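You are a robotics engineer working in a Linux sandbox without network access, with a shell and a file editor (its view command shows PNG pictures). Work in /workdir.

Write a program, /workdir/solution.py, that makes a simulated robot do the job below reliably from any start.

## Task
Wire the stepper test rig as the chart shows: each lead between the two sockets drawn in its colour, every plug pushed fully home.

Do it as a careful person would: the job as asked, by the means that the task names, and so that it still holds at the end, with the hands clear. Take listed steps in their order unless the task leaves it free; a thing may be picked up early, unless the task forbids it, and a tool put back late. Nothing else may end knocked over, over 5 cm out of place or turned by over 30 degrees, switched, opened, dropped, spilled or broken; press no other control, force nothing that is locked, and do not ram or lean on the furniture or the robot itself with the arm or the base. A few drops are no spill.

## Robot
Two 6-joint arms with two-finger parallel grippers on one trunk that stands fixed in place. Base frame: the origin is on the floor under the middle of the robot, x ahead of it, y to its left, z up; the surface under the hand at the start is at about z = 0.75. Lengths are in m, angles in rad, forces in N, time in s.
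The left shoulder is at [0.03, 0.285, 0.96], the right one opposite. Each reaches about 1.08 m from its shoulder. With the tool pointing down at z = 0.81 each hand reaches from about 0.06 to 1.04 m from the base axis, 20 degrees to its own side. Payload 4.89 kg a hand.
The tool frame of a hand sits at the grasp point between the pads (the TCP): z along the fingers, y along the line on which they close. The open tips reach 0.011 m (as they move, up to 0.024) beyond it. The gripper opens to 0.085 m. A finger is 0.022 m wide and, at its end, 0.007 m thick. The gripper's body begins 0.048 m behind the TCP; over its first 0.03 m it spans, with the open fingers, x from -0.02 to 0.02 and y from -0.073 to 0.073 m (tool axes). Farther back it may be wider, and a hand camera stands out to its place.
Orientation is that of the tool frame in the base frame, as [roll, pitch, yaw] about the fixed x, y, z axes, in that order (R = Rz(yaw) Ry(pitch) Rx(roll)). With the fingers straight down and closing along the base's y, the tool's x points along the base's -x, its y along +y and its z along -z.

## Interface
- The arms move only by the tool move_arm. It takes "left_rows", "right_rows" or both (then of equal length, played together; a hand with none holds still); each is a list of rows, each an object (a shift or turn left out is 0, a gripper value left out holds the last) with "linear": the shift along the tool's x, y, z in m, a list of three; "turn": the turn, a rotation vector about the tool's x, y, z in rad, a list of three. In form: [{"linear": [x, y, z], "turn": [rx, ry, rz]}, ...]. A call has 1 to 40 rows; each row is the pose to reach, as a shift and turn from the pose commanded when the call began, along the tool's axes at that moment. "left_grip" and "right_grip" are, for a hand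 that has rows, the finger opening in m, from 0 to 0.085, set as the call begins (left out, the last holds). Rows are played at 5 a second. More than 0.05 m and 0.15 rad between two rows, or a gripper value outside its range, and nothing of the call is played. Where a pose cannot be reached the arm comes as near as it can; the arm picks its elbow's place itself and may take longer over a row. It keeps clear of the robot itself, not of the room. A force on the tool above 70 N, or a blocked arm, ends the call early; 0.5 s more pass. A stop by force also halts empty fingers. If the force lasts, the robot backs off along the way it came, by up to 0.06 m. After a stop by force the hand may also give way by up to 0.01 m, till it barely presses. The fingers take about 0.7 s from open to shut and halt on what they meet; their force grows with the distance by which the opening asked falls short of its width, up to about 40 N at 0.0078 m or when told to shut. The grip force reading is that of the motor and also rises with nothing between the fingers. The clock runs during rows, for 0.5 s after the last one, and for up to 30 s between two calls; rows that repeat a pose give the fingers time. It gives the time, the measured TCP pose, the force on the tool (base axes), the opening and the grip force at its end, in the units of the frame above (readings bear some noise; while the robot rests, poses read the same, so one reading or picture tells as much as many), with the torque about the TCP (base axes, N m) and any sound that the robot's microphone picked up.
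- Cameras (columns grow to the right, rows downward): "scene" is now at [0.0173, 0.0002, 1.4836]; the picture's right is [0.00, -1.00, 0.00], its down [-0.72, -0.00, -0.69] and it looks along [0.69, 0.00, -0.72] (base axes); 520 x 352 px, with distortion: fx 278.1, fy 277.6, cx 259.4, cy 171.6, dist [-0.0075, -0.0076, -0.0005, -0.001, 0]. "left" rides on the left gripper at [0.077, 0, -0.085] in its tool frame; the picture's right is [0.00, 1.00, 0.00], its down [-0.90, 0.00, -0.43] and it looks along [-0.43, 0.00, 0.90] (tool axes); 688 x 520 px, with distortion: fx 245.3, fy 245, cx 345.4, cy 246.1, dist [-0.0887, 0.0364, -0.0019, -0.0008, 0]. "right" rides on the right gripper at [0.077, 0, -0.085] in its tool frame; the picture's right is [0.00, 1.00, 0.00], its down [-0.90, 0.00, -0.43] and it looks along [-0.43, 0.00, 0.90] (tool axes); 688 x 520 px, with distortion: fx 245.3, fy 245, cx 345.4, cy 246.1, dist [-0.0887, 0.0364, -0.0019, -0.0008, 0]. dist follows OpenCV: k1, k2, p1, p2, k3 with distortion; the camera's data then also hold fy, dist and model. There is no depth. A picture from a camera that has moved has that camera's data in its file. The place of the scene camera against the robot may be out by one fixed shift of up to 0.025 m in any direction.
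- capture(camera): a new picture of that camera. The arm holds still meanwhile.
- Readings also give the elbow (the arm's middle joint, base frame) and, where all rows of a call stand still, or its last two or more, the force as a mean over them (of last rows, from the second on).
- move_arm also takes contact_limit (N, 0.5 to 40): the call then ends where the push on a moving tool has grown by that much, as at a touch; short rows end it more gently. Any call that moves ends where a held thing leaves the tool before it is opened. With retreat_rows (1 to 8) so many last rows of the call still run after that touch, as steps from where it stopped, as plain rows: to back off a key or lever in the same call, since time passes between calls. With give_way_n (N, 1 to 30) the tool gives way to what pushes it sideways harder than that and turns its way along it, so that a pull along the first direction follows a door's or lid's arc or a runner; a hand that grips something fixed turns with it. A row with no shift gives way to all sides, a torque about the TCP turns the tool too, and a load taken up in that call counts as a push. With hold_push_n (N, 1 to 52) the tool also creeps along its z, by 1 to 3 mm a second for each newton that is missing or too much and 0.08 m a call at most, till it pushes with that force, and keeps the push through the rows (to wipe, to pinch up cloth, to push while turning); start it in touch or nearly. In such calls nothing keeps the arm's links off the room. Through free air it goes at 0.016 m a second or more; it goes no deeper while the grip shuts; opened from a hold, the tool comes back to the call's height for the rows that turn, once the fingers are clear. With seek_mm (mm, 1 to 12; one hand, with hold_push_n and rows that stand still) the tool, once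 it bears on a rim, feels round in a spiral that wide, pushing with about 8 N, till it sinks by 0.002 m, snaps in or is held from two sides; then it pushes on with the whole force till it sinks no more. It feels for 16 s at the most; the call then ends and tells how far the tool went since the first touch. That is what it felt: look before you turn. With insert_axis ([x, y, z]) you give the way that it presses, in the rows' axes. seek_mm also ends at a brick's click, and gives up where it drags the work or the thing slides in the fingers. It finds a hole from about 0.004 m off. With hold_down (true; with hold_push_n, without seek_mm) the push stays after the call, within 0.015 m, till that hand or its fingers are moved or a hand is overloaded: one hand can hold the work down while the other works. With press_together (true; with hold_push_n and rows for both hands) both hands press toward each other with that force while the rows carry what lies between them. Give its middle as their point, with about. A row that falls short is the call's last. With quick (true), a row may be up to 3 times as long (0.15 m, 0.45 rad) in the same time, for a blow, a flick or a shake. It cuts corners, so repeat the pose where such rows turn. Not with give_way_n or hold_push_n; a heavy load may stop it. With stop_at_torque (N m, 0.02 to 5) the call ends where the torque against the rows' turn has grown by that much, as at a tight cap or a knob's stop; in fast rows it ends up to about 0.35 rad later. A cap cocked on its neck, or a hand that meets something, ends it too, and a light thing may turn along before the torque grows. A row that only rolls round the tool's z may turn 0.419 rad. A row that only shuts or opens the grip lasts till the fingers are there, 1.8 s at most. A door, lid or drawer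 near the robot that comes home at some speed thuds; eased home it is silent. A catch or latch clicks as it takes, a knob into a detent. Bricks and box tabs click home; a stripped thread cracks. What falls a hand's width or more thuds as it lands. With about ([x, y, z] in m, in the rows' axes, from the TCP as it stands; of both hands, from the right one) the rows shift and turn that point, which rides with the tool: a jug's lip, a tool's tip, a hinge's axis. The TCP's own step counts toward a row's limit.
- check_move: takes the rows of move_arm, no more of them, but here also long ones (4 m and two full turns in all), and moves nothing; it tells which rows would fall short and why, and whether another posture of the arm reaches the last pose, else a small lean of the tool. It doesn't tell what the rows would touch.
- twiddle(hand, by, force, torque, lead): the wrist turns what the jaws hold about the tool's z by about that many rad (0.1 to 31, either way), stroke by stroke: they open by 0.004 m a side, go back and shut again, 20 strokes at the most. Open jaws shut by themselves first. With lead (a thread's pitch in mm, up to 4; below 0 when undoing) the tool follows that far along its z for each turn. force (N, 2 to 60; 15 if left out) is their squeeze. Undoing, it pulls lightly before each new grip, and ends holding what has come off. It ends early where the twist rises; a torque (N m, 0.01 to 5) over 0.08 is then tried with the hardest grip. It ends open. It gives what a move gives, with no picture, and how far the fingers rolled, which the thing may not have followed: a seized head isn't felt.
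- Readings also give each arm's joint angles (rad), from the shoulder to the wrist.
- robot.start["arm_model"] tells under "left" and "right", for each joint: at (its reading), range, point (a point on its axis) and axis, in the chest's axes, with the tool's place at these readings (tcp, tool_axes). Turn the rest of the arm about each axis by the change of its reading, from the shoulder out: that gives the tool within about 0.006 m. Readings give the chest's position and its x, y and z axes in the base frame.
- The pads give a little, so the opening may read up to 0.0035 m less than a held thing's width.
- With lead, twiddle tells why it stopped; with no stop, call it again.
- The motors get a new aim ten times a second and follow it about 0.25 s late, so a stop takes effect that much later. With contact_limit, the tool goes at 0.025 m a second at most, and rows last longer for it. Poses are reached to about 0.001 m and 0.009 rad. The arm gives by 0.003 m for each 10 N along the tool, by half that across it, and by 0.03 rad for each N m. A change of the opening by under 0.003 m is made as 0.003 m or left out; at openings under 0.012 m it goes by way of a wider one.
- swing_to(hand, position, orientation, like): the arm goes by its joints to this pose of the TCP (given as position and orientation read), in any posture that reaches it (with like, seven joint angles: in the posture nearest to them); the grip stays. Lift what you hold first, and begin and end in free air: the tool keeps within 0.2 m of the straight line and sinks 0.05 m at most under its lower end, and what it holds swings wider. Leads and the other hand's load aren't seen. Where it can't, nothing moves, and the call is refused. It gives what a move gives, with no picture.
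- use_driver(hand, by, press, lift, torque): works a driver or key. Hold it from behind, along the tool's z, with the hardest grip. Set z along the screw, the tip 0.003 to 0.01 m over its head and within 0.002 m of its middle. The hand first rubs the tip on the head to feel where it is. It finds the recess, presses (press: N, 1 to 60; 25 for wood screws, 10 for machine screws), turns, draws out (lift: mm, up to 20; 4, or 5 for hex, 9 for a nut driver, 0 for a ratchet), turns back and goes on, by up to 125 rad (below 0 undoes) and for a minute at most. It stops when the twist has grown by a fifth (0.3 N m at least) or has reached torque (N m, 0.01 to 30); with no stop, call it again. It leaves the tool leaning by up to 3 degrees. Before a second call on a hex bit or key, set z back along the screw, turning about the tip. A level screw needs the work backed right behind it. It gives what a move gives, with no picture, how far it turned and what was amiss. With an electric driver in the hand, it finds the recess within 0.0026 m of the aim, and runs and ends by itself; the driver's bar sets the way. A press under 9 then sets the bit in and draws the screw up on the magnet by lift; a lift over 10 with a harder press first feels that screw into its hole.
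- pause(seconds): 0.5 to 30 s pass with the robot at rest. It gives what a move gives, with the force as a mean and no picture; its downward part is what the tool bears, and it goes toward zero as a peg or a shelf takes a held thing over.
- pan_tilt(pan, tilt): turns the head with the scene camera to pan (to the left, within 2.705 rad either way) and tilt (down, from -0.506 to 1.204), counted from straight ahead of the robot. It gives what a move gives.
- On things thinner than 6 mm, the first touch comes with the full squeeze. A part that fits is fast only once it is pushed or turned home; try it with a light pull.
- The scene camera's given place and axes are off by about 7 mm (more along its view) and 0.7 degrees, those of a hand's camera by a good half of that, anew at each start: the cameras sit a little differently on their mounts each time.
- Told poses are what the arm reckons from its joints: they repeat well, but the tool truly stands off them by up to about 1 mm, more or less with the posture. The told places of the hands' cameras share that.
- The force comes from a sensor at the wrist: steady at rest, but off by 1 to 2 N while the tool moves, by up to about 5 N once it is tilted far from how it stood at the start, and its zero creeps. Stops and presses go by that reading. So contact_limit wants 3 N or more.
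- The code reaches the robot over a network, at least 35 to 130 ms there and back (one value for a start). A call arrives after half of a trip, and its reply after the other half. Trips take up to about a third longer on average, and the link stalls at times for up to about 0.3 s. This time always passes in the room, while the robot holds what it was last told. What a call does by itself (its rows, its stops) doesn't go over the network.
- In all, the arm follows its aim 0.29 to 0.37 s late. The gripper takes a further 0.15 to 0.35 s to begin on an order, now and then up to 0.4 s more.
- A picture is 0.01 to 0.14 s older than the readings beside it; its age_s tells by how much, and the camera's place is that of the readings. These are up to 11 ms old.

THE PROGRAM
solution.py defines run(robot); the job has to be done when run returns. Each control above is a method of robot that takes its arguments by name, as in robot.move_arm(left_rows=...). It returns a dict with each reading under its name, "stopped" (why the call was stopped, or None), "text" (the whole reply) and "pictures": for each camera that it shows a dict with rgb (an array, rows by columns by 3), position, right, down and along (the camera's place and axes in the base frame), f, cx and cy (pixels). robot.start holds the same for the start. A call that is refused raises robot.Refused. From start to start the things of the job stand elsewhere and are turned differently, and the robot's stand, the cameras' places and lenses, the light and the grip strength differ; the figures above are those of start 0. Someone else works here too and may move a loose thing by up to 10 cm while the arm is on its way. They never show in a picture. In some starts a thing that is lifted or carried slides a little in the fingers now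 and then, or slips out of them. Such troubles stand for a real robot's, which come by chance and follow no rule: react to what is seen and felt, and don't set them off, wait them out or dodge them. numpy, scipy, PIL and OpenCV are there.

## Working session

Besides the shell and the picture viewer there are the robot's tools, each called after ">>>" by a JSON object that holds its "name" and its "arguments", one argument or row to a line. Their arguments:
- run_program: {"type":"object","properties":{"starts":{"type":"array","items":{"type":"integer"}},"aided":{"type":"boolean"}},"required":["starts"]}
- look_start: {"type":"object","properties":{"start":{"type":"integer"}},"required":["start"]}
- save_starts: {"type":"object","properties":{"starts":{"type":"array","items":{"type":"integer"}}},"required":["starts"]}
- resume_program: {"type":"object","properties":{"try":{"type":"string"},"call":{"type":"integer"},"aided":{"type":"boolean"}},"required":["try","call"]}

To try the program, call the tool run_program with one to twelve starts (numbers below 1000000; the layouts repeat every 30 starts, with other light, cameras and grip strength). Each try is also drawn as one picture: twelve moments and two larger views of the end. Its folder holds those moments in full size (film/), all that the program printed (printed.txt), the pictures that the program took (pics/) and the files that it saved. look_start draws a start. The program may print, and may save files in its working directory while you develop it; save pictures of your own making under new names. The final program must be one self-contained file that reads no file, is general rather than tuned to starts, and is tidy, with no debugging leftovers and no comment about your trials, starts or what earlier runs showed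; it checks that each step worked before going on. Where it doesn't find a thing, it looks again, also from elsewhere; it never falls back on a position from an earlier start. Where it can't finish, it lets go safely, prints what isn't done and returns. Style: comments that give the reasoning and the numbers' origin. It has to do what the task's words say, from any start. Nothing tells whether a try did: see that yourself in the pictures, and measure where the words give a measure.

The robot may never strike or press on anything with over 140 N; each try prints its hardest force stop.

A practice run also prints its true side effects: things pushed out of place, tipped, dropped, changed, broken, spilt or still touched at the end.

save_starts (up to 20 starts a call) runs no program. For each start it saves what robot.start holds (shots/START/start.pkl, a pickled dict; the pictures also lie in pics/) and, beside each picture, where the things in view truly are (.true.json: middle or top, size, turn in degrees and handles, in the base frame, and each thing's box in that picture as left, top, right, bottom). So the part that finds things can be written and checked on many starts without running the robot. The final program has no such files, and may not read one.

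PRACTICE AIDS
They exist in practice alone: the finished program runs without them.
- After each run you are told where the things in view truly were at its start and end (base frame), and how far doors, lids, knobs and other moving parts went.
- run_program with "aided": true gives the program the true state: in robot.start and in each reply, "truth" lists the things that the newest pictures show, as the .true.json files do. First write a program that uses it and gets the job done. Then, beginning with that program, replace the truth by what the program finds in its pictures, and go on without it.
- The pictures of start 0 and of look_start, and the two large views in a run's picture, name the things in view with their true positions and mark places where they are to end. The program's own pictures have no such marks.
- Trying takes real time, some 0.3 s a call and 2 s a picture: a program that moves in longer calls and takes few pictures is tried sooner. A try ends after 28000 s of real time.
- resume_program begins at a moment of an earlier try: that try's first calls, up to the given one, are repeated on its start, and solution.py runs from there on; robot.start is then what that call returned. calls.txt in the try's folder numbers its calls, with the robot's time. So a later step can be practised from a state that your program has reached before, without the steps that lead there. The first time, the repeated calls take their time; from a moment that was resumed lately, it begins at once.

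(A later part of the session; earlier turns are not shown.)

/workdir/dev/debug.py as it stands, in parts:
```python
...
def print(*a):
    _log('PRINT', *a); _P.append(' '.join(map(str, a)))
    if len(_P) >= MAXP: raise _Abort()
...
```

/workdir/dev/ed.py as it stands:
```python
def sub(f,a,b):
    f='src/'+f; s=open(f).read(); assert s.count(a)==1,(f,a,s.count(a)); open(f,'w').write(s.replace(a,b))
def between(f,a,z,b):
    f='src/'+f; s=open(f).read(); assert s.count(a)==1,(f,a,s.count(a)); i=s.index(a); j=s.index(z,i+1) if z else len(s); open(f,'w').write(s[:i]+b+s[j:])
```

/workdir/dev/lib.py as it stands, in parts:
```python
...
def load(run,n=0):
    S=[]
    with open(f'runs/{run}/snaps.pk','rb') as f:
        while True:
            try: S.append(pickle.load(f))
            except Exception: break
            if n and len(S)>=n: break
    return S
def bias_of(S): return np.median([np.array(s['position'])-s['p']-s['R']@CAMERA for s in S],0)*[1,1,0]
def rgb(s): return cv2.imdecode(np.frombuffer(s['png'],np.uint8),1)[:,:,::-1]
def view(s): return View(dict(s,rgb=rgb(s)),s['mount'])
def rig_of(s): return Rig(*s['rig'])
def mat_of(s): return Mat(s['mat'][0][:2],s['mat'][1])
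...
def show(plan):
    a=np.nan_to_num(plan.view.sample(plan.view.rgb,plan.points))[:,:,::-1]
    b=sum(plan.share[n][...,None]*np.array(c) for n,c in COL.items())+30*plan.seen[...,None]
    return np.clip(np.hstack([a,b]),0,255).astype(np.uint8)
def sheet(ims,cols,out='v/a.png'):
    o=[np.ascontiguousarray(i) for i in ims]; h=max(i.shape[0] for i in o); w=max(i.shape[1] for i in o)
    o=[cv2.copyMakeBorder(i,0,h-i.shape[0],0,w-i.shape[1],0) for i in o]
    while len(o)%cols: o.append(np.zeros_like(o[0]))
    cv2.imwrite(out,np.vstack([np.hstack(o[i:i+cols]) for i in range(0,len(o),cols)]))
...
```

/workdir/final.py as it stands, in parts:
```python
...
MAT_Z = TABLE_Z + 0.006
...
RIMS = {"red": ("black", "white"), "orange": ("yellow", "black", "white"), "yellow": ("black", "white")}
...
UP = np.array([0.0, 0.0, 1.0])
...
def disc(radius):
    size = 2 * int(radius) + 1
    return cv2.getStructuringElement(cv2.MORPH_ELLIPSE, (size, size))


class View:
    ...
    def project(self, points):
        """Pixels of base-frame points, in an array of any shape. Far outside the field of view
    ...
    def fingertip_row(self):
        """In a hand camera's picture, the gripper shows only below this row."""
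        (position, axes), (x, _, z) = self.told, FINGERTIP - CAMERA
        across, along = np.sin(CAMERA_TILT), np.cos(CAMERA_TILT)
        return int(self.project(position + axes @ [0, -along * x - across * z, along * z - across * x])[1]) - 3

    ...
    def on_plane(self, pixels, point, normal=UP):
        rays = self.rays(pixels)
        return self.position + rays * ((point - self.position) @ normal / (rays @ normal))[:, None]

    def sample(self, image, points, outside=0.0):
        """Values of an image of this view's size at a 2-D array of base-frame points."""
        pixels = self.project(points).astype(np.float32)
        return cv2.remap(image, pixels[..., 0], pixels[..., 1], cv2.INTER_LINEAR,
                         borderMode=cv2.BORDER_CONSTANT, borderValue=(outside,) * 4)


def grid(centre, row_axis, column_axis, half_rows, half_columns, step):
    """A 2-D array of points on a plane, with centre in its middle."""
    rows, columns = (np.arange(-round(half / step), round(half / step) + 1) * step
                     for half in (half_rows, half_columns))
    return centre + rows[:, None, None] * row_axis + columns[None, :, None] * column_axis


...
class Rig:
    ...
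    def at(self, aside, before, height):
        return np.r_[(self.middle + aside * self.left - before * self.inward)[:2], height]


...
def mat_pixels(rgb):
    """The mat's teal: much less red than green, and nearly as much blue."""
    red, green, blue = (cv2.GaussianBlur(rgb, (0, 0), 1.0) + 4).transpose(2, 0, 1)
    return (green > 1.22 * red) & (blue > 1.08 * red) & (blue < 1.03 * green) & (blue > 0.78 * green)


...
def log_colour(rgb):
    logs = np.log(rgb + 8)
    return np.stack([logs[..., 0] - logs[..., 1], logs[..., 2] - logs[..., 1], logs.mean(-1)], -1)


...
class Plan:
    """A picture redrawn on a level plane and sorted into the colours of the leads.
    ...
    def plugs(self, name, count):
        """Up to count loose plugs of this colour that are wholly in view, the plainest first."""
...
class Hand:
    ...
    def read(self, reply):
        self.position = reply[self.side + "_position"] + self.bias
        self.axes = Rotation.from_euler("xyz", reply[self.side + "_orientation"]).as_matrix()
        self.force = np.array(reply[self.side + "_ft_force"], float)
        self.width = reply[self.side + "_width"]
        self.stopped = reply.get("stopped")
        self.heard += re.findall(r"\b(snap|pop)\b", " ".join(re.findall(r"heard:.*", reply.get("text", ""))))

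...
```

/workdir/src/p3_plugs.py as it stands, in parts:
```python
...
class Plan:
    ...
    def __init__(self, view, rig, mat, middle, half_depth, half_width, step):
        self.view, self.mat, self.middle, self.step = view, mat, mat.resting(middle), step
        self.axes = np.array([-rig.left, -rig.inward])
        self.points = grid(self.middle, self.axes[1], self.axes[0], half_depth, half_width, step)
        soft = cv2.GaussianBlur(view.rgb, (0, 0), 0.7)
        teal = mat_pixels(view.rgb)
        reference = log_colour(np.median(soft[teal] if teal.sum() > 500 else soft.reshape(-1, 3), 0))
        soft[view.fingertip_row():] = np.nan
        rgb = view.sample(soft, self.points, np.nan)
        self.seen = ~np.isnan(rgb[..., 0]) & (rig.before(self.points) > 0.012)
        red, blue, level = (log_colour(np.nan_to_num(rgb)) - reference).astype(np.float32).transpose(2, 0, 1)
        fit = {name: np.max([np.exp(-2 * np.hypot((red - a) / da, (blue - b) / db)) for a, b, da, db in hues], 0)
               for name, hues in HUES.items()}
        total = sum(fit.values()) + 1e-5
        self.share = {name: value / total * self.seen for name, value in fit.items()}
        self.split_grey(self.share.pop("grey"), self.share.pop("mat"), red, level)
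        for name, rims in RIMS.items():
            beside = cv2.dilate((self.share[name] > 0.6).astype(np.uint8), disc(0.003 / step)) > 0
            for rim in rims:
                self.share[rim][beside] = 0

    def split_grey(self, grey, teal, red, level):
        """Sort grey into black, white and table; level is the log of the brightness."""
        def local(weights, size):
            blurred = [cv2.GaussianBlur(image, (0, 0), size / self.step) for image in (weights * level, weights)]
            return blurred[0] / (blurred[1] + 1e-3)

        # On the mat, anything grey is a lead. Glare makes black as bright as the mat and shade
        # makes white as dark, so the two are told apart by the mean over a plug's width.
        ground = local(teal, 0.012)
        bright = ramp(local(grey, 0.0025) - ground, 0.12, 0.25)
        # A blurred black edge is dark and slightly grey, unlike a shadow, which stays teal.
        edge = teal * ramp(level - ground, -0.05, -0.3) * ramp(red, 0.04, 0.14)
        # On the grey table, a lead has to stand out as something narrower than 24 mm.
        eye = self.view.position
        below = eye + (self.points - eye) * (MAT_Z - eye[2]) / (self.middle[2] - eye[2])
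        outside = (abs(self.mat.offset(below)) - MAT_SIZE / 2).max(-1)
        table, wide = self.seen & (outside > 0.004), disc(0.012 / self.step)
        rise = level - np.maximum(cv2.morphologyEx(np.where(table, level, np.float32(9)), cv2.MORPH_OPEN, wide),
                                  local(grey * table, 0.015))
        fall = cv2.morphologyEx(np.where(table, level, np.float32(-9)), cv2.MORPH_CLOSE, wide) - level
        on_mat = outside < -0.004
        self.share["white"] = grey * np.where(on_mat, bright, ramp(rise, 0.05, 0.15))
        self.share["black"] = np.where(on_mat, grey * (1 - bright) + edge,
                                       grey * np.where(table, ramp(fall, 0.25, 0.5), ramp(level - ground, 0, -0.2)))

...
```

>>> {"name": "run_program", "arguments": {
  "starts": [167,22,17,338,315,211,290,298,287,215],
  "aided": true
}}

```text
start 167: the program ran to its end; ended at 2082 s after 1275 calls; force stops 0; side effects: none; picture: runs/033_start167/film.png
truly, at the start (base frame, m): test lead middle [0.414, 0.099, 0.759]; banana plug middle [0.536, 0.123, 0.762], turned -89.0 degrees; banana plug middle [0.537, 0.081, 0.762], turned -89.0 degrees; test lead middle [0.419, -0.069, 0.759]; banana plug middle [0.54, -0.045, 0.762], turned -89.0 degrees; banana plug middle [0.541, -0.087, 0.762], turned -89.0 degrees; test lead middle [0.423, -0.237, 0.759]; banana plug middle [0.545, -0.213, 0.762], turned -89.0 degrees; banana plug middle [0.546, -0.255, 0.762], turned -88.0 degrees; test lead middle [0.425, -0.32, 0.759]; banana plug middle [0.547, -0.296, 0.762], turned -89.0 degrees; banana plug middle [0.548, -0.338, 0.762], turned -89.0 degrees; test lead middle [0.412, 0.183, 0.759]; banana plug middle [0.534, 0.207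, 0.762], turned -89.0 degrees; banana plug middle [0.535, 0.165, 0.762], turned -89.0 degrees; test lead middle [0.417, 0.015, 0.759]
truly, at the end (base frame, m): test lead middle [0.546, 0.14, 0.777]; banana plug middle [0.641, 0.266, 0.8], turned -90.0 degrees; banana plug middle [0.641, 0.01, 0.8], turned -90.0 degrees; test lead middle [0.522, 0.192, 0.779]; banana plug middle [0.641, 0.228, 0.8], turned -90.0 degrees; banana plug middle [0.641, 0.151, 0.8], turned -90.0 degrees; test lead middle [0.509, 0.028, 0.777]; banana plug middle [0.349, 0.006, 0.763], turned 106.0 degrees; banana plug middle [0.641, 0.113, 0.8], turned -90.0 degrees; test lead middle [0.528, -0.111, 0.781]; banana plug middle [0.641, -0.026, 0.8], turned -90.0 degrees; banana plug middle [0.642, -0.194, 0.8], turned -90.0 degrees; test lead middle [0.558, -0.122, 0.791]; banana plug middle [0.641, -0.062, 0.8], turned -90.0 degrees; banana plug middle [0.642, -0.266, 0.8], turned -90.0 degrees; test lead middle [0.543, -0.143, 0.781]
home 13 prints 25 orange lead: the orange plug is not where it seemed to be

start 22: the program ran to its end; ended at 1018 s after 614 calls; force stops 0; side effects: none; picture: runs/033_start22/film.png
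truly, at the start (base frame, m): test lead middle [0.377, -0.102, 0.759]; banana plug middle [0.5, -0.081, 0.762], turned -90.0 degrees; banana plug middle [0.5, -0.123, 0.762], turned -90.0 degrees; test lead middle [0.378, -0.27, 0.759]; banana plug middle [0.5, -0.249, 0.762], turned -90.0 degrees; banana plug middle [0.5, -0.291, 0.762], turned -90.0 degrees; test lead middle [0.378, -0.438, 0.759]; banana plug middle [0.5, -0.417, 0.762], turned -90.0 degrees; banana plug middle [0.5, -0.459, 0.762], turned -90.0 degrees; test lead middle [0.377, -0.522, 0.759]; banana plug middle [0.5, -0.501, 0.762], turned -90.0 degrees; banana plug middle [0.5, -0.543, 0.762], turned -90.0 degrees; test lead middle [0.377, -0.018, 0.759]; banana plug middle [0.499, 0.003, 0.762], turned -90.0 degrees; banana plug middle [0.5, -0.039, 0.762], turned -90.0 degrees; test lead middle [0.378, -0.186, 0.759]
truly, at the end (base frame, m): test lead middle [0.495, -0.138, 0.785]; banana plug middle [0.593, -0.011, 0.8], turned -89.0 degrees; banana plug middle [0.595, -0.267, 0.8], turned -90.0 degrees; test lead middle [0.475, -0.089, 0.778]; banana plug middle [0.593, -0.049, 0.8], turned -90.0 degrees; banana plug middle [0.594, -0.126, 0.8], turned -90.0 degrees; test lead middle [0.475, -0.193, 0.78]; banana plug middle [0.594, -0.164, 0.8], turned -90.0 degrees; banana plug middle [0.595, -0.231, 0.8], turned -90.0 degrees; test lead middle [0.482, -0.388, 0.78]; banana plug middle [0.595, -0.303, 0.8], turned -89.0 degrees; banana plug middle [0.597, -0.471, 0.8], turned -90.0 degrees; test lead middle [0.487, -0.44, 0.784]; banana plug middle [0.595, -0.339, 0.8], turned -89.0 degrees; banana plug middle [0.597, -0.543, 0.8], turned -90.0 degrees; test lead middle [0.481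, -0.437, 0.779]
home 14 prints 1 All seven leads are home.

start 17: the program ran to its end; ended at 957 s after 564 calls; force stops 0; side effects: none; picture: runs/033_start17/film.png
truly, at the start (base frame, m): test lead middle [0.414, 0.099, 0.759]; banana plug middle [0.536, 0.123, 0.762], turned -89.0 degrees; banana plug middle [0.537, 0.081, 0.762], turned -89.0 degrees; test lead middle [0.419, -0.069, 0.759]; banana plug middle [0.54, -0.045, 0.762], turned -89.0 degrees; banana plug middle [0.541, -0.087, 0.762], turned -89.0 degrees; test lead middle [0.423, -0.237, 0.759]; banana plug middle [0.545, -0.213, 0.762], turned -89.0 degrees; banana plug middle [0.546, -0.255, 0.762], turned -88.0 degrees; test lead middle [0.425, -0.32, 0.759]; banana plug middle [0.547, -0.296, 0.762], turned -89.0 degrees; banana plug middle [0.548, -0.338, 0.762], turned -89.0 degrees; test lead middle [0.412, 0.183, 0.759]; banana plug middle [0.534, 0.207, 0.762], turned -89.0 degrees; banana plug middle [0.535, 0.165, 0.762], turned -89.0 degrees; test lead middle [0.417, 0.015, 0.759]
truly, at the end (base frame, m): test lead middle [0.542, 0.137, 0.785]; banana plug middle [0.641, 0.266, 0.8], turned -90.0 degrees; banana plug middle [0.641, 0.01, 0.8], turned -90.0 degrees; test lead middle [0.522, 0.193, 0.778]; banana plug middle [0.641, 0.228, 0.8], turned -90.0 degrees; banana plug middle [0.641, 0.151, 0.8], turned -90.0 degrees; test lead middle [0.522, 0.075, 0.78]; banana plug middle [0.641, 0.113, 0.8], turned -90.0 degrees; banana plug middle [0.641, 0.046, 0.8], turned -90.0 degrees; test lead middle [0.528, -0.111, 0.78]; banana plug middle [0.641, -0.026, 0.8], turned -90.0 degrees; banana plug middle [0.642, -0.194, 0.8], turned -90.0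 degrees; test lead middle [0.532, -0.164, 0.784]; banana plug middle [0.641, -0.062, 0.8], turned -90.0 degrees; banana plug middle [0.642, -0.266, 0.8], turned -90.0 degrees; test lead middle [0.526, -0.165, 0.779]
home 14 prints 1 All seven leads are home.

start 338: the program ran to its end; ended at 948 s after 547 calls; force stops 0; side effects: none; picture: runs/033_start338/film.png
truly, at the start (base frame, m): test lead middle [0.477, -0.052, 0.759]; banana plug middle [0.599, -0.031, 0.762], turned -90.0 degrees; banana plug middle [0.599, -0.073, 0.762], turned -90.0 degrees; test lead middle [0.477, -0.22, 0.759]; banana plug middle [0.6, -0.199, 0.762], turned -90.0 degrees; banana plug middle [0.6, -0.241, 0.762], turned -90.0 degrees; test lead middle [0.477, -0.388, 0.759]; banana plug middle [0.6, -0.367, 0.762], turned -90.0 degrees; banana plug middle [0.6, -0.409, 0.762], turned -90.0 degrees; test lead middle [0.477, -0.472, 0.759]; banana plug middle [0.599, -0.451, 0.762], turned -90.0 degrees; banana plug middle [0.6, -0.493, 0.762], turned -90.0 degrees; test lead middle [0.477, 0.032, 0.759]; banana plug middle [0.599, 0.053, 0.762], turned -90.0 degrees; banana plug middle [0.599, 0.011, 0.762], turned -90.0 degrees; test lead middle [0.477, -0.136, 0.759]
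truly, at the end (base frame, m): test lead middle [0.572, -0.015, 0.785]; banana plug middle [0.663, 0.118, 0.8], turned -87.0 degrees; banana plug middle [0.677, -0.138, 0.8], turned -87.0 degrees; test lead middle [0.548, 0.037, 0.778]; banana plug middle [0.665, 0.08, 0.8], turned -87.0 degrees; banana plug middle [0.669, 0.003, 0.8], turned -87.0 degrees; test lead middle [0.554, -0.07, 0.78]; banana plug middle [0.671, -0.035, 0.8], turned -87.0 degrees; banana plug middle [0.675, -0.102, 0.8], turned -87.0 degrees; test lead middle [0.571, -0.264, 0.78]; banana plug middle [0.679, -0.174, 0.8], turned -87.0 degrees; banana plug middle [0.689, -0.342, 0.8], turned -87.0 degrees; test lead middle [0.578, -0.317, 0.784]; banana plug middle [0.681, -0.21, 0.8], turned -87.0 degrees; banana plug middle [0.693, -0.413, 0.8], turned -87.0 degrees; test lead middle [0.572, -0.319, 0.779]
home 14 prints 1 All seven leads are home.

start 315: the program ran to its end; ended at 896 s after 549 calls; force stops 0; side effects: none; picture: runs/033_start315/film.png
truly, at the start (base frame, m): test lead middle [0.477, 0.048, 0.759]; banana plug middle [0.599, 0.069, 0.762], turned -90.0 degrees; banana plug middle [0.599, 0.027, 0.762], turned -90.0 degrees; test lead middle [0.477, -0.12, 0.759]; banana plug middle [0.6, -0.099, 0.762], turned -90.0 degrees; banana plug middle [0.6, -0.141, 0.762], turned -90.0 degrees; test lead middle [0.478, -0.288, 0.759]; banana plug middle [0.6, -0.267, 0.762], turned -90.0 degrees; banana plug middle [0.6, -0.309, 0.762], turned -90.0 degrees; test lead middle [0.477, -0.372, 0.759]; banana plug middle [0.6, -0.351, 0.762], turned -90.0 degrees; banana plug middle [0.6, -0.393, 0.762], turned -90.0 degrees; test lead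 middle [0.477, 0.132, 0.759]; banana plug middle [0.599, 0.153, 0.762], turned -90.0 degrees; banana plug middle [0.599, 0.111, 0.762], turned -90.0 degrees; test lead middle [0.477, -0.036, 0.759]
truly, at the end (base frame, m): test lead middle [0.592, 0.042, 0.785]; banana plug middle [0.687, 0.172, 0.8], turned -88.0 degrees; banana plug middle [0.695, -0.084, 0.8], turned -88.0 degrees; test lead middle [0.571, 0.09, 0.778]; banana plug middle [0.688, 0.134, 0.8], turned -88.0 degrees; banana plug middle [0.691, 0.057, 0.8], turned -88.0 degrees; test lead middle [0.574, -0.013, 0.78]; banana plug middle [0.692, 0.019, 0.8], turned -88.0 degrees; banana plug middle [0.694, -0.048, 0.8], turned -88.0 degrees; test lead middle [0.586, -0.207, 0.78]; banana plug middle [0.696, -0.12, 0.8], turned -88.0 degrees; banana plug middle [0.701, -0.288, 0.8], turned -88.0 degrees; test lead middle [0.591, -0.259, 0.784]; banana plug middle [0.697, -0.156, 0.8], turned -88.0 degrees; banana plug middle [0.704, -0.36, 0.8], turned -88.0 degrees; test lead middle [0.585, -0.259, 0.778]
home 14 prints 1 All seven leads are home.

start 211: the program ran to its end; ended at 924 s after 564 calls; force stops 0; side effects: none; picture: runs/033_start211/film.png
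truly, at the start (base frame, m): test lead middle [0.427, 0.048, 0.759]; banana plug middle [0.549, 0.069, 0.762], turned -90.0 degrees; banana plug middle [0.549, 0.027, 0.762], turned -90.0 degrees; test lead middle [0.427, -0.12, 0.759]; banana plug middle [0.55, -0.099, 0.762], turned -90.0 degrees; banana plug middle [0.55, -0.141, 0.762], turned -90.0 degrees; test lead middle [0.428, -0.288, 0.759]; banana plug middle [0.55, -0.267, 0.762], turned -90.0 degrees; banana plug middle [0.55, -0.309, 0.762], turned -90.0 degrees; test lead middle [0.427, -0.372, 0.759]; banana plug middle [0.55, -0.351, 0.762], turned -90.0 degrees; banana plug middle [0.55, -0.393, 0.762], turned -90.0 degrees; test lead middle [0.427, 0.132, 0.759]; banana plug middle [0.549, 0.153, 0.762], turned -90.0 degrees; banana plug middle [0.549, 0.111, 0.762], turned -90.0 degrees; test lead middle [0.427, -0.036, 0.759]
truly, at the end (base frame, m): test lead middle [0.515, 0.024, 0.785]; banana plug middle [0.614, 0.152, 0.8], turned -90.0 degrees; banana plug middle [0.614, -0.104, 0.8], turned -90.0 degrees; test lead middle [0.495, 0.074, 0.778]; banana plug middle [0.614, 0.114, 0.8], turned -90.0 degrees; banana plug middle [0.614, 0.037, 0.8], turned -90.0 degrees; test lead middle [0.494, -0.032, 0.78]; banana plug middle [0.614, -0.001, 0.8], turned -90.0 degrees; banana plug middle [0.614, -0.068, 0.8], turned -90.0 degrees; test lead middle [0.5, -0.223, 0.78]; banana plug middle [0.614, -0.14, 0.8], turned -90.0 degrees; banana plug middle [0.614, -0.308, 0.8], turned -90.0 degrees; test lead middle [0.505, -0.278, 0.784]; banana plug middle [0.614, -0.176, 0.8], turned -90.0 degrees; banana plug middle [0.614, -0.38, 0.8], turned -90.0 degrees; test lead middle [0.498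, -0.274, 0.779]
home 14 prints 1 All seven leads are home.

start 290: the program ran to its end; ended at 921 s after 551 calls; force stops 0; side effects: none; picture: runs/033_start290/film.png
truly, at the start (base frame, m): test lead middle [0.356, -0.003, 0.759]; banana plug middle [0.478, 0.021, 0.762], turned -89.0 degrees; banana plug middle [0.479, -0.021, 0.762], turned -89.0 degrees; test lead middle [0.361, -0.171, 0.759]; banana plug middle [0.482, -0.146, 0.762], turned -89.0 degrees; banana plug middle [0.483, -0.188, 0.762], turned -89.0 degrees; test lead middle [0.365, -0.339, 0.759]; banana plug middle [0.486, -0.314, 0.762], turned -89.0 degrees; banana plug middle [0.488, -0.356, 0.762], turned -89.0 degrees; test lead middle [0.367, -0.422, 0.759]; banana plug middle [0.489, -0.398, 0.762], turned -89.0 degrees; banana plug middle [0.49, -0.44, 0.762], turned -89.0 degrees; test lead middle [0.354, 0.081, 0.759]; banana plug middle [0.476, 0.105, 0.762], turned -89.0 degrees; banana plug middle [0.477, 0.063, 0.762], turned -89.0 degrees; test lead middle [0.359, -0.087, 0.759]
truly, at the end (base frame, m): test lead middle [0.501, -0.025, 0.785]; banana plug middle [0.604, 0.1, 0.8], turned -92.0 degrees; banana plug middle [0.595, -0.156, 0.8], turned -92.0 degrees; test lead middle [0.483, 0.031, 0.778]; banana plug middle [0.603, 0.062, 0.8], turned -92.0 degrees; banana plug middle [0.6, -0.015, 0.8], turned -92.0 degrees; test lead middle [0.479, -0.08, 0.78]; banana plug middle [0.599, -0.053, 0.8], turned -92.0 degrees; banana plug middle [0.597, -0.12, 0.8], turned -92.0 degrees; test lead middle [0.477, -0.275, 0.78]; banana plug middle [0.594, -0.192, 0.8], turned -92.0 degrees; banana plug middle [0.588, -0.36, 0.8], turned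 -92.0 degrees; test lead middle [0.48, -0.322, 0.784]; banana plug middle [0.593, -0.228, 0.8], turned -92.0 degrees; banana plug middle [0.586, -0.432, 0.8], turned -92.0 degrees; test lead middle [0.473, -0.323, 0.778]
home 14 prints 1 All seven leads are home.

start 298: the program ran to its end; ended at 1049 s after 632 calls; force stops 0; side effects: none; picture: runs/033_start298/film.png
truly, at the start (base frame, m): test lead middle [0.527, -0.052, 0.759]; banana plug middle [0.65, -0.031, 0.762], turned -90.0 degrees; banana plug middle [0.65, -0.073, 0.762], turned -90.0 degrees; test lead middle [0.528, -0.22, 0.759]; banana plug middle [0.65, -0.199, 0.762], turned -90.0 degrees; banana plug middle [0.65, -0.241, 0.762], turned -90.0 degrees; test lead middle [0.528, -0.388, 0.759]; banana plug middle [0.65, -0.367, 0.762], turned -90.0 degrees; banana plug middle [0.65, -0.409, 0.762], turned -90.0 degrees; test lead middle [0.527, -0.472, 0.759]; banana plug middle [0.65, -0.451, 0.762], turned -90.0 degrees; banana plug middle [0.65, -0.493, 0.762], turned -90.0 degrees; test lead middle [0.527, 0.032, 0.759]; banana plug middle [0.649, 0.053, 0.762], turned -90.0 degrees; banana plug middle [0.649, 0.011, 0.762], turned -90.0 degrees; test lead middle [0.528, -0.136, 0.759]
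truly, at the end (base frame, m): test lead middle [0.625, -0.111, 0.785]; banana plug middle [0.719, 0.02, 0.8], turned -88.0 degrees; banana plug middle [0.728, -0.236, 0.8], turned -88.0 degrees; test lead middle [0.603, -0.061, 0.778]; banana plug middle [0.72, -0.018, 0.8], turned -88.0 degrees; banana plug middle [0.723, -0.095, 0.8], turned -88.0 degrees; test lead middle [0.606, -0.166, 0.78]; banana plug middle [0.725, -0.133, 0.8], turned -88.0 degrees; banana plug middle [0.727, -0.2, 0.8], turned -88.0 degrees; test lead middle [0.619, -0.36, 0.781]; banana plug middle [0.729, -0.272, 0.8], turned -88.0 degrees; banana plug middle [0.736, -0.44, 0.8], turned -88.0 degrees; test lead middle [0.625, -0.412, 0.785]; banana plug middle [0.731, -0.308, 0.8], turned -88.0 degrees; banana plug middle [0.738, -0.512, 0.8], turned -88.0 degrees; test lead middle [0.619, -0.41, 0.778]
home 14 prints 1 All seven leads are home.

start 287: the program ran to its end; ended at 977 s after 570 calls; force stops 0; side effects: none; picture: runs/033_start287/film.png
truly, at the start (base frame, m): test lead middle [0.414, 0.099, 0.759]; banana plug middle [0.536, 0.123, 0.762], turned -89.0 degrees; banana plug middle [0.537, 0.081, 0.762], turned -89.0 degrees; test lead middle [0.419, -0.069, 0.759]; banana plug middle [0.54, -0.045, 0.762], turned -89.0 degrees; banana plug middle [0.541, -0.087, 0.762], turned -89.0 degrees; test lead middle [0.423, -0.237, 0.759]; banana plug middle [0.545, -0.213, 0.762], turned -89.0 degrees; banana plug middle [0.546, -0.255, 0.762], turned -88.0 degrees; test lead middle [0.425, -0.32, 0.759]; banana plug middle [0.547, -0.296, 0.762], turned -89.0 degrees; banana plug middle [0.548, -0.338, 0.762], turned -89.0 degrees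; test lead middle [0.412, 0.183, 0.759]; banana plug middle [0.534, 0.207, 0.762], turned -89.0 degrees; banana plug middle [0.535, 0.165, 0.762], turned -89.0 degrees; test lead middle [0.417, 0.015, 0.759]
truly, at the end (base frame, m): test lead middle [0.542, 0.137, 0.785]; banana plug middle [0.641, 0.266, 0.8], turned -90.0 degrees; banana plug middle [0.641, 0.01, 0.8], turned -90.0 degrees; test lead middle [0.522, 0.192, 0.778]; banana plug middle [0.641, 0.228, 0.8], turned -90.0 degrees; banana plug middle [0.641, 0.151, 0.8], turned -90.0 degrees; test lead middle [0.522, 0.075, 0.78]; banana plug middle [0.641, 0.113, 0.8], turned -90.0 degrees; banana plug middle [0.641, 0.046, 0.8], turned -90.0 degrees; test lead middle [0.528, -0.111, 0.78]; banana plug middle [0.641, -0.026, 0.8], turned -90.0 degrees; banana plug middle [0.642, -0.194, 0.8], turned -90.0 degrees; test lead middle [0.532, -0.164, 0.784]; banana plug middle [0.641, -0.062, 0.8], turned -90.0 degrees; banana plug middle [0.642, -0.266, 0.8], turned -90.0 degrees; test lead middle [0.526, -0.165, 0.779]
home 14 prints 1 All seven leads are home.

start 215: the program ran to its end; ended at 880 s after 540 calls; force stops 0; side effects: none; picture: runs/033_start215/film.png
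truly, at the start (base frame, m): test lead middle [0.427, -0.052, 0.759]; banana plug middle [0.549, -0.031, 0.762], turned -90.0 degrees; banana plug middle [0.549, -0.073, 0.762], turned -90.0 degrees; test lead middle [0.427, -0.22, 0.759]; banana plug middle [0.55, -0.199, 0.762], turned -90.0 degrees; banana plug middle [0.55, -0.241, 0.762], turned -90.0 degrees; test lead middle [0.427, -0.388, 0.759]; banana plug middle [0.55, -0.367, 0.762], turned -90.0 degrees; banana plug middle [0.55, -0.409, 0.762], turned -90.0 degrees; test lead middle [0.427, -0.472, 0.759]; banana plug middle [0.549, -0.451, 0.762], turned -90.0 degrees; banana plug middle [0.55, -0.493, 0.762], turned -90.0 degrees; test lead middle [0.427, 0.032, 0.759]; banana plug middle [0.549, 0.053, 0.762], turned -90.0 degrees; banana plug middle [0.549, 0.011, 0.762], turned -90.0 degrees; test lead middle [0.427, -0.136, 0.759]
truly, at the end (base frame, m): test lead middle [0.522, -0.046, 0.785]; banana plug middle [0.611, 0.088, 0.8], turned -85.0 degrees; banana plug middle [0.63, -0.168, 0.8], turned -86.0 degrees; test lead middle [0.498, 0.002, 0.778]; banana plug middle [0.614, 0.05, 0.8], turned -86.0 degrees; banana plug middle [0.62, -0.027, 0.8], turned -86.0 degrees; test lead middle [0.506, -0.102, 0.78]; banana plug middle [0.622, -0.065, 0.8], turned -86.0 degrees; banana plug middle [0.628, -0.132, 0.8], turned -86.0 degrees; test lead middle [0.526, -0.295, 0.78]; banana plug middle [0.633, -0.204, 0.8], turned -86.0 degrees; banana plug middle [0.646, -0.371, 0.8], turned -86.0 degrees; test lead middle [0.534, -0.347, 0.784]; banana plug middle [0.636, -0.239, 0.8], turned -86.0 degrees; banana plug middle [0.651, -0.443, 0.8], turned -86.0 degrees; test lead middle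 [0.528, -0.35, 0.779]
home 14 prints 1 All seven leads are home.
```

```bash
cd /workdir; grep -E "PRINT" runs/033_start167/log.txt | cut -c1-110 | awk '{$1="";$2="";print}' | sort | uniq -c | sort -rn; grep -n -E "PRINT|WIRE|order" runs/033_start167/log.txt | head -12 | cut -c1-200; cat > dev/t29.py <<'E'
exec(open('dev/lib.py').read())
S=load('033_start167')
print(len(S))
log=open('runs/033_start167/log.txt').read().splitlines()
import re
pic=0; idx=[]
for l in log:
    m=re.search(r'  pic (\d+)',l)
    if m: pic=int(m.group(1))
    if 'PRINT orange' in l: idx.append(pic)
print(idx)
s=S[10]; v=view(s); r=rig_of(s); m=mat_of(s)
ims=[show(Plan(v,r,m,r.at(0,0.19,MAT_Z),0.19,0.40,0.001))]
row=[]
for i in idx[:3]:
    s=S[i]; v=view(s); r=rig_of(s)
    t=v.on_plane([[345,170]],MAT_Z*UP)[0]
    row.append(show(Plan(v,r,mat_of(s),t,0.065,0.065,0.0005)))
ims.append(np.hstack(row)); sheet(ims,1,'/tmp/c.png')
E
python3 dev/t29.py
```

```text
      9   PRINT orange lead: the orange cord is not in the fingers
      8   PRINT orange lead: the orange plug is not where it seemed to be
      6   PRINT orange lead: the hand cannot get at the orange cord
      2   PRINT orange lead: something lies under the fingers
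23:c21 t24 order () -> (yellow,black,red,white,green,blue,orange)
24:c21 t24 WIRE (yellow)
72:c58 t84 PRINT orange lead: the orange plug is not where it seemed to be
80:c64 t93 PRINT orange lead: the orange plug is not where it seemed to be
101:c81 t124 PRINT orange lead: the orange plug is not where it seemed to be
109:c87 t133 PRINT orange lead: the orange plug is not where it seemed to be
122:c97 t148 PRINT orange lead: the orange cord is not in the fingers
212:c169 t278 WIRE (black)
295:c234 t383 WIRE (red)
368:c290 t477 WIRE (white)
455:c359 t604 WIRE (green)
541:c424 t707 WIRE (blue)
308
[17, 19, 23, 25, 27, 89, 109, 168, 174, 179, 183, 217, 221, 227, 237, 240, 253, 262, 271, 285, 289, 294, 298, 302, 306]
```

View /tmp/c.png

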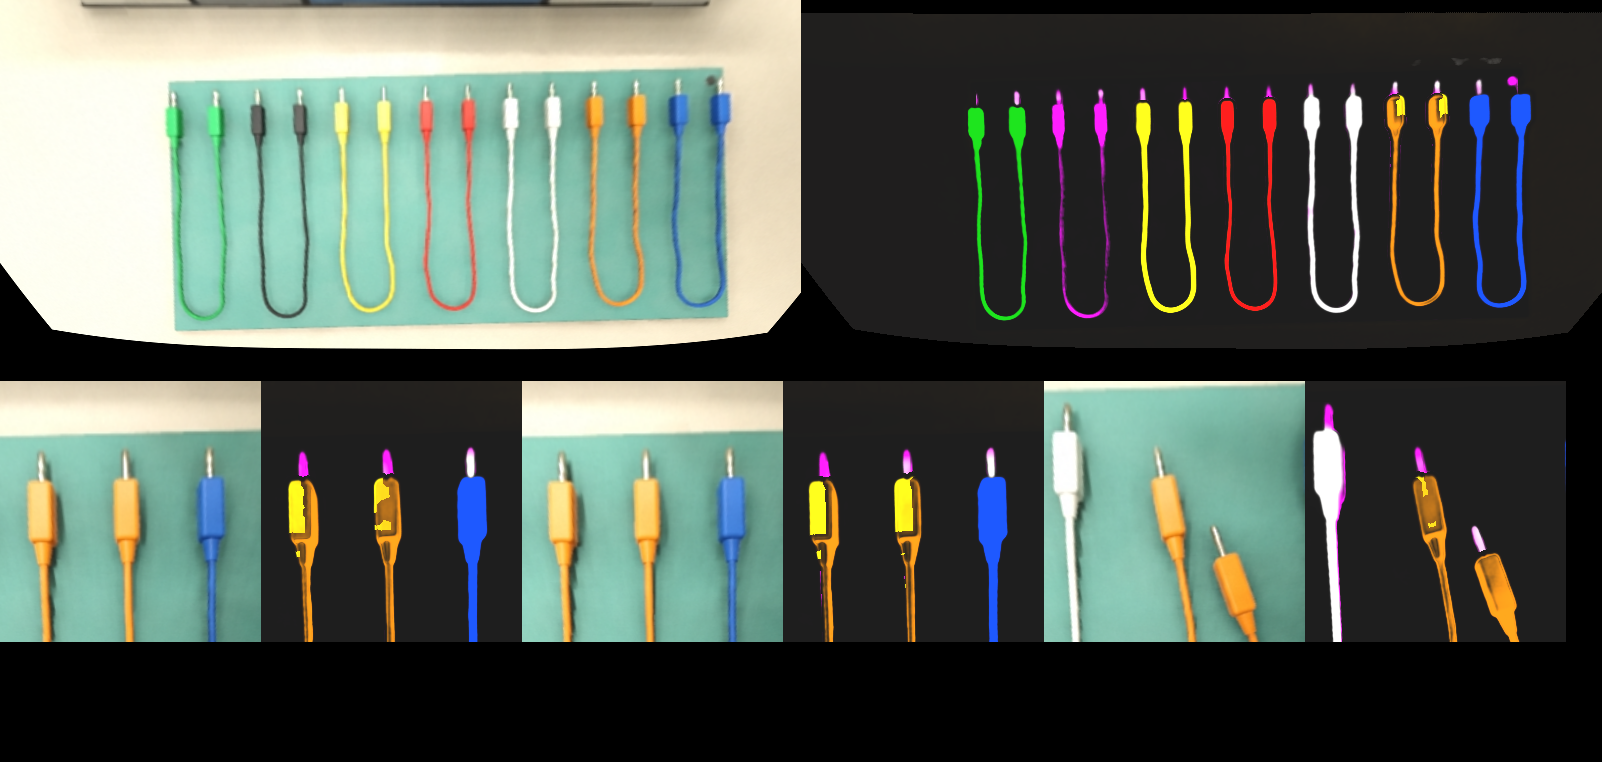

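```bash
cd /workdir; cat > dev/t30.py <<'E'
exec(open('dev/lib.py').read())
import os
rows=[]
for run in sorted(glob.glob('runs/0[0-3]*_start*')):
    run=run[5:]
    if not os.path.exists(f'runs/{run}/snaps.pk') or run[:3] not in ('018','019','033'): continue
    S=load(run,40)
    s0=next(s for s in S if s['rig'] is not None and s['position'][2]>1.08 and s['call']>18)
    v=view(s0); r=rig_of(s0); m=mat_of(s0)
    P=Plan(v,r,m,r.at(0,0.19,MAT_Z),0.19,0.40,0.001)
    w=P.plugs('white',2); red=P.plugs('red',2)
    d=w[0].middle*0.5+w[1].middle*0.5-red[0].middle*0.5-red[1].middle*0.5
    pos={'orange':[p.middle+d for p in w],'yellow':[p.middle-d for p in red],'red':[p.middle for p in red],'white':[p.middle for p in w]}
    for k,s in enumerate(S):
        if s['call']<s0['call'] or (k>S.index(s0) and s['position'][2]>1): continue
        v=view(s); soft=cv2.GaussianBlur(v.rgb,(0,0),0.7); teal=mat_pixels(v.rgb); ref=np.median(soft[teal],0)
        for c,ps in pos.items():
            for p in ps:
                g=grid(p+0.006*UP,m.axes[0],m.axes[1],0.008,0.002,0.001); px=v.project(g)
                if px[...,1].max()>v.fingertip_row() or px.min()<0 or px[...,0].max()>686: continue
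                x=v.sample(soft,g).reshape(-1,3); x=np.median(x,0)
                if x[0]<x[1]*0.9: continue
                rows.append((run,c,s['position'][2]>1,ref,x))
pickle.dump(rows,open('/tmp/rows.pk','wb'))
E
sed -i 's/(k>S.index(s0) and/(s is not s0 and/' dev/t30.py; python3 dev/t30.py; python3 - <<'E'
exec(open('dev/lib.py').read())
rows=pickle.load(open('/tmp/rows.pk','rb'))
for run in ('033_start167','033_start22','019_start95','018_start85','033_start17'):
  for c in ('orange','yellow','red'):
    for far in (True,False):
        x=[r for r in rows if r[0]==run and r[1]==c and r[2]==far]
        if not x: continue
        x=max(x,key=lambda r:r[4][1]); print(run[9:],c,'far' if far else 'near','mat',x[3].round(),'plug',x[4].round(),log_colour(x[4])-log_colour(x[3]),'G/G %.2f'%np.log((x[4][1]+8)/(x[3][1]+8)))
import matplotlib; 
E
```

```text
167 orange far mat [139. 200. 180.] plug [253. 181.  55.] [ 0.67 -0.99 -0.2 ] G/G -0.10
167 orange near mat [141. 203. 184.] plug [255. 230. 143.] [ 0.44 -0.36  0.15] G/G 0.12
167 yellow far mat [139. 200. 180.] plug [255. 255. 158.] [ 0.35 -0.36  0.23] G/G 0.24
167 yellow near mat [128. 187. 168.] plug [255. 255. 133.] [ 0.36 -0.52  0.24] G/G 0.30
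167 red far mat [139. 200. 180.] plug [254. 119. 104.] [ 1.07 -0.03 -0.15] G/G -0.49
167 red near mat [114. 169. 151.] plug [254. 116. 103.] [ 1.12 -0.    0.01] G/G -0.36
22 orange far mat [122. 171. 156.] plug [241. 155.  58.] [ 0.74 -0.82 -0.12] G/G -0.09
22 orange near mat [122. 173. 157.] plug [251. 174.  95.] [ 0.68 -0.49  0.07] G/G 0.01
22 yellow far mat [122. 171. 156.] plug [255. 238. 128.] [ 0.39 -0.5   0.28] G/G 0.31
22 yellow near mat [108. 157. 142.] plug [255. 241. 118.] [ 0.4  -0.59  0.35] G/G 0.41
22 red far mat [122. 171. 156.] plug [246. 109.  98.] [ 1.09 -0.01 -0.06] G/G -0.42
22 red near mat [112. 160. 145.] plug [230.  96.  84.] [ 1.16 -0.03 -0.1 ] G/G -0.48
95 orange far mat [120. 189. 180.] plug [245. 173.  59.] [ 0.77 -0.94 -0.14] G/G -0.08
95 orange near mat [113. 181. 173.] plug [250. 193. 112.] [ 0.7  -0.47  0.13] G/G 0.06
95 yellow far mat [120. 189. 180.] plug [255. 255. 147.] [ 0.43 -0.48  0.27] G/G 0.29
95 yellow near mat [113. 181. 173.] plug [254. 254. 127.] [ 0.45 -0.62  0.27] G/G 0.32
95 red far mat [120. 189. 180.] plug [253. 128. 121.] [ 1.08 -0.   -0.01] G/G -0.37
95 red near mat [100. 164. 154.] plug [204. 126. 115.] [ 0.93 -0.02  0.05] G/G -0.25
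85 orange far mat [108. 168. 158.] plug [248. 153.  49.] [ 0.88 -0.98 -0.12] G/G -0.09
85 orange near mat [ 94. 148. 140.] plug [239. 159.  71.] [ 0.82 -0.7   0.11] G/G 0.07
85 yellow far mat [108. 168. 158.] plug [255. 254. 100.] [ 0.42 -0.83  0.26] G/G 0.40
85 yellow near mat [ 96. 151. 143.] plug [255. 244.  71.] [ 0.47 -1.11  0.24] G/G 0.46
85 red far mat [108. 168. 158.] plug [252. 104.  97.] [ 1.25 -0.02 -0.03] G/G -0.45
85 red near mat [ 96. 151. 143.] plug [226.  89.  83.] [ 1.31 -0.01 -0.06] G/G -0.50
17 orange far mat [48. 71. 63.] plug [119.  67.  14.] [ 0.86 -1.13 -0.14] G/G -0.05
17 orange near mat [47. 69. 62.] plug [125.  81.  41.] [ 0.75 -0.49  0.22] G/G 0.13
17 yellow far mat [48. 71. 63.] plug [129. 109.  44.] [ 0.49 -0.71  0.32] G/G 0.40
17 yellow near mat [49. 72. 65.] plug [135. 113.  39.] [ 0.51 -0.85  0.3 ] G/G 0.41
17 red far mat [48. 71. 63.] plug [116.  39.  34.] [ 1.31 -0.02 -0.09] G/G -0.52
17 red near mat [49. 72. 65.] plug [118.  41.  36.] [ 1.29 -0.01 -0.06] G/G -0.49Traceback (most recent call last):
  File "<stdin>", line 9, in <module>
ModuleNotFoundError: No module named 'matplotlib'
```

```bash
cd /workdir; cp src/p3_plugs.py /tmp/p3_old.py; PYTHONPATH=dev python3 - <<'E'
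from ed import sub,between
sub('p3_plugs.py','''        reference = log_colour(np.median(soft[teal] if teal.sum() > 500 else soft.reshape(-1, 3), 0))
''','''        reference = np.median(soft[teal] if teal.sum() > 500 else soft.reshape(-1, 3), 0)
''')
sub('p3_plugs.py','''        red, blue, level = (log_colour(np.nan_to_num(rgb)) - reference).astype(np.float32).transpose(2, 0, 1)
''','''        rgb = np.nan_to_num(rgb)
        red, blue, level = (log_colour(rgb) - log_colour(reference)).astype(np.float32).transpose(2, 0, 1)
''')
between('p3_plugs.py','        for name, rims in RIMS.items():','    def split_grey','''        # Overexposed, an orange plug's top looks yellow while its sides do not. Yellow itself has
        # a third more green than the mat, as far as the camera goes, and orange at most 0.15 more.
        glare = (rgb[..., 0] > 240) & (rgb[..., 1] < min(1.22 * reference[1], 246)) & self.beside("orange", 0.009)
        self.share["orange"][glare] += self.share["yellow"][glare]
        self.share["yellow"][glare] = 0
        for name, rims in RIMS.items():
            for rim in rims:
                self.share[rim][self.beside(name, 0.003)] = 0

    def beside(self, name, reach):
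        """The places within reach of this colour."""
        return cv2.dilate((self.share[name] > 0.6).astype(np.uint8), disc(reach / self.step)) > 0

''')
E
python3 dev/t29.py >/dev/null
cat > dev/t31.py <<'E'
exec(open('dev/lib.py').read())
New=Plan
exec(open('/tmp/p3_old.py').read()); Old=Plan
from multiprocessing import Pool
def job(a):
    run,gain=a
    S=load(run,130); out=[]
    for i,s in enumerate(S):
        if s['rig'] is None or s['call']<18: continue
        far=s['position'][2]>1.08
        if (far and i%4) or s['position'][2]<0.9 or (not far and s['position'][2]>0.95): continue
        v=view(s); v.rgb=np.minimum(v.rgb*gain,255); r=rig_of(s); m=mat_of(s)
        args=(r.at(0,0.19,MAT_Z),0.19,0.40,0.001) if far else (v.on_plane([[345,170]],MAT_Z*UP)[0],0.07,0.07,0.0005)
        A,B=Old(v,r,m,*args),New(v,r,m,*args)
        if abs(A.share['orange']-B.share['orange']).sum()<5: out.append(None); continue
        res=[[[round(float(p.score),2) for p in P.plugs(c,2)] for P in (A,B)] for c in ('orange','yellow')]
        out.append((i,'far' if far else 'near',res))
    return a,out
for a,out in Pool(2).imap(job,eval(sys.argv[1])):
    print(a,len(out),'unchanged',out.count(None))
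    for o in [o for o in out if o and any(x!=y for x,y in o[2])][:16]: print('  ',o[0],o[1],'orange',*o[2][0],'yellow',*o[2][1])
E
python3 dev/t31.py "[('033_start167',1),('033_start22',1),('019_start95',1),('033_start22',1.25)]"
```

```text
('033_start167', 1) 66 unchanged 24
   8 far orange [0.66, 0.62] [0.81, 0.8] yellow [0.82, 0.81] [0.82, 0.81]
   12 far orange [0.71, 0.7] [0.83, 0.8] yellow [0.83, 0.8] [0.83, 0.8]
   16 far orange [0.61, 0.56] [0.81, 0.8] yellow [0.83, 0.82] [0.83, 0.82]
   17 near orange [0.52, 0.51] [0.89, 0.88] yellow [] []
   19 near orange [] [0.85, 0.85] yellow [] []
   20 far orange [0.78, 0.76] [0.83, 0.83] yellow [0.83, 0.8] [0.83, 0.8]
   21 near orange [0.45] [0.86, 0.85] yellow [] []
   23 near orange [0.66, 0.53] [0.89, 0.78] yellow [] []
   24 far orange [0.78, 0.69] [0.84, 0.81] yellow [0.83, 0.81] [0.83, 0.81]
   25 near orange [] [0.82, 0.77] yellow [] []
   27 near orange [0.56, 0.48] [0.9, 0.87] yellow [] []
   28 far orange [0.81, 0.66] [0.85, 0.81] yellow [0.83, 0.81] [0.83, 0.81]
   29 near orange [] [0.88] yellow [] []
   31 near orange [0.83] [0.93] yellow [] []
   32 far orange [0.57] [0.79, 0.75] yellow [0.82, 0.81] [0.82, 0.81]
   64 near orange [0.64] [0.8, 0.73] yellow [] []
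('033_start22', 1) 51 unchanged 34
   8 far orange [0.83, 0.75] [0.83, 0.77] yellow [0.84, 0.84] [0.84, 0.84]
   12 far orange [0.82, 0.72] [0.83, 0.79] yellow [0.85, 0.84] [0.85, 0.84]
   24 far orange [0.81, 0.75] [0.82, 0.8] yellow [0.84, 0.7] [0.84, 0.7]
   27 near orange [0.9, 0.88] [0.91, 0.9] yellow [] []
   28 far orange [0.82, 0.75] [0.82, 0.79] yellow [0.84, 0.84] [0.84, 0.84]
   29 near orange [0.86] [0.9] yellow [] []
   31 near orange [0.8] [0.92] yellow [] []
   32 far orange [0.8, 0.69] [0.83, 0.79] yellow [0.85, 0.84] [0.85, 0.84]
   36 far orange [0.83, 0.78] [0.84, 0.81] yellow [0.85, 0.85] [0.85, 0.85]
   40 far orange [0.83, 0.76] [0.84, 0.82] yellow [0.85, 0.85] [0.85, 0.85]
   44 far orange [0.84, 0.77] [0.85, 0.81] yellow [0.85, 0.82] [0.85, 0.82]
   48 far orange [0.82, 0.64] [0.84, 0.67] yellow [0.8, 0.8] [0.8, 0.8]
   60 near orange [0.79] [0.91] yellow [] []
   62 near orange [0.82] [0.92] yellow [] []
   64 near orange [0.8] [0.9] yellow [] []
('019_start95', 1) 45 unchanged 40
   30 near orange [0.9, 0.89] [0.92, 0.89] yellow [] []
   32 near orange [0.89] [0.91] yellow [] []
   63 near orange [0.93, 0.88] [0.93, 0.92] yellow [] []
   68 far orange [0.78] [0.83] yellow [0.46] [0.46]
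   69 near orange [0.87] [0.88] yellow [] []
('033_start22', 1.25) 51 unchanged 29
   8 far orange [0.64] [0.84, 0.79] yellow [0.82, 0.81] [0.82, 0.81]
   12 far orange [] [0.83, 0.77] yellow [0.79, 0.79] [0.79, 0.79]
   16 far orange [0.67] [0.83, 0.8] yellow [0.83, 0.82] [0.83, 0.82]
   20 far orange [0.65] [0.83, 0.8] yellow [0.83, 0.82] [0.83, 0.82]
   24 far orange [0.46] [0.83, 0.78] yellow [0.81, 0.64] [0.81, 0.59]
   27 near orange [0.61] [0.93, 0.92] yellow [] []
   28 far orange [0.58] [0.83, 0.78] yellow [0.82, 0.81] [0.82, 0.81]
   29 near orange [] [0.9] yellow [] []
   31 near orange [] [0.9] yellow [] []
   32 far orange [] [0.82, 0.78] yellow [0.79, 0.76] [0.79, 0.76]
   36 far orange [] [0.86, 0.83] yellow [0.83, 0.82] [0.83, 0.82]
   40 far orange [] [0.86, 0.8] yellow [0.8, 0.8] [0.8, 0.8]
   44 far orange [] [0.86, 0.81] yellow [0.84, 0.81] [0.84, 0.81]
   47 near orange [0.59] [0.92] yellow [0.91] [0.91]
   48 far orange [] [0.86, 0.75] yellow [0.8, 0.8] [0.8, 0.8]
   58 near orange [0.75] [0.93, 0.92] yellow [] []
```

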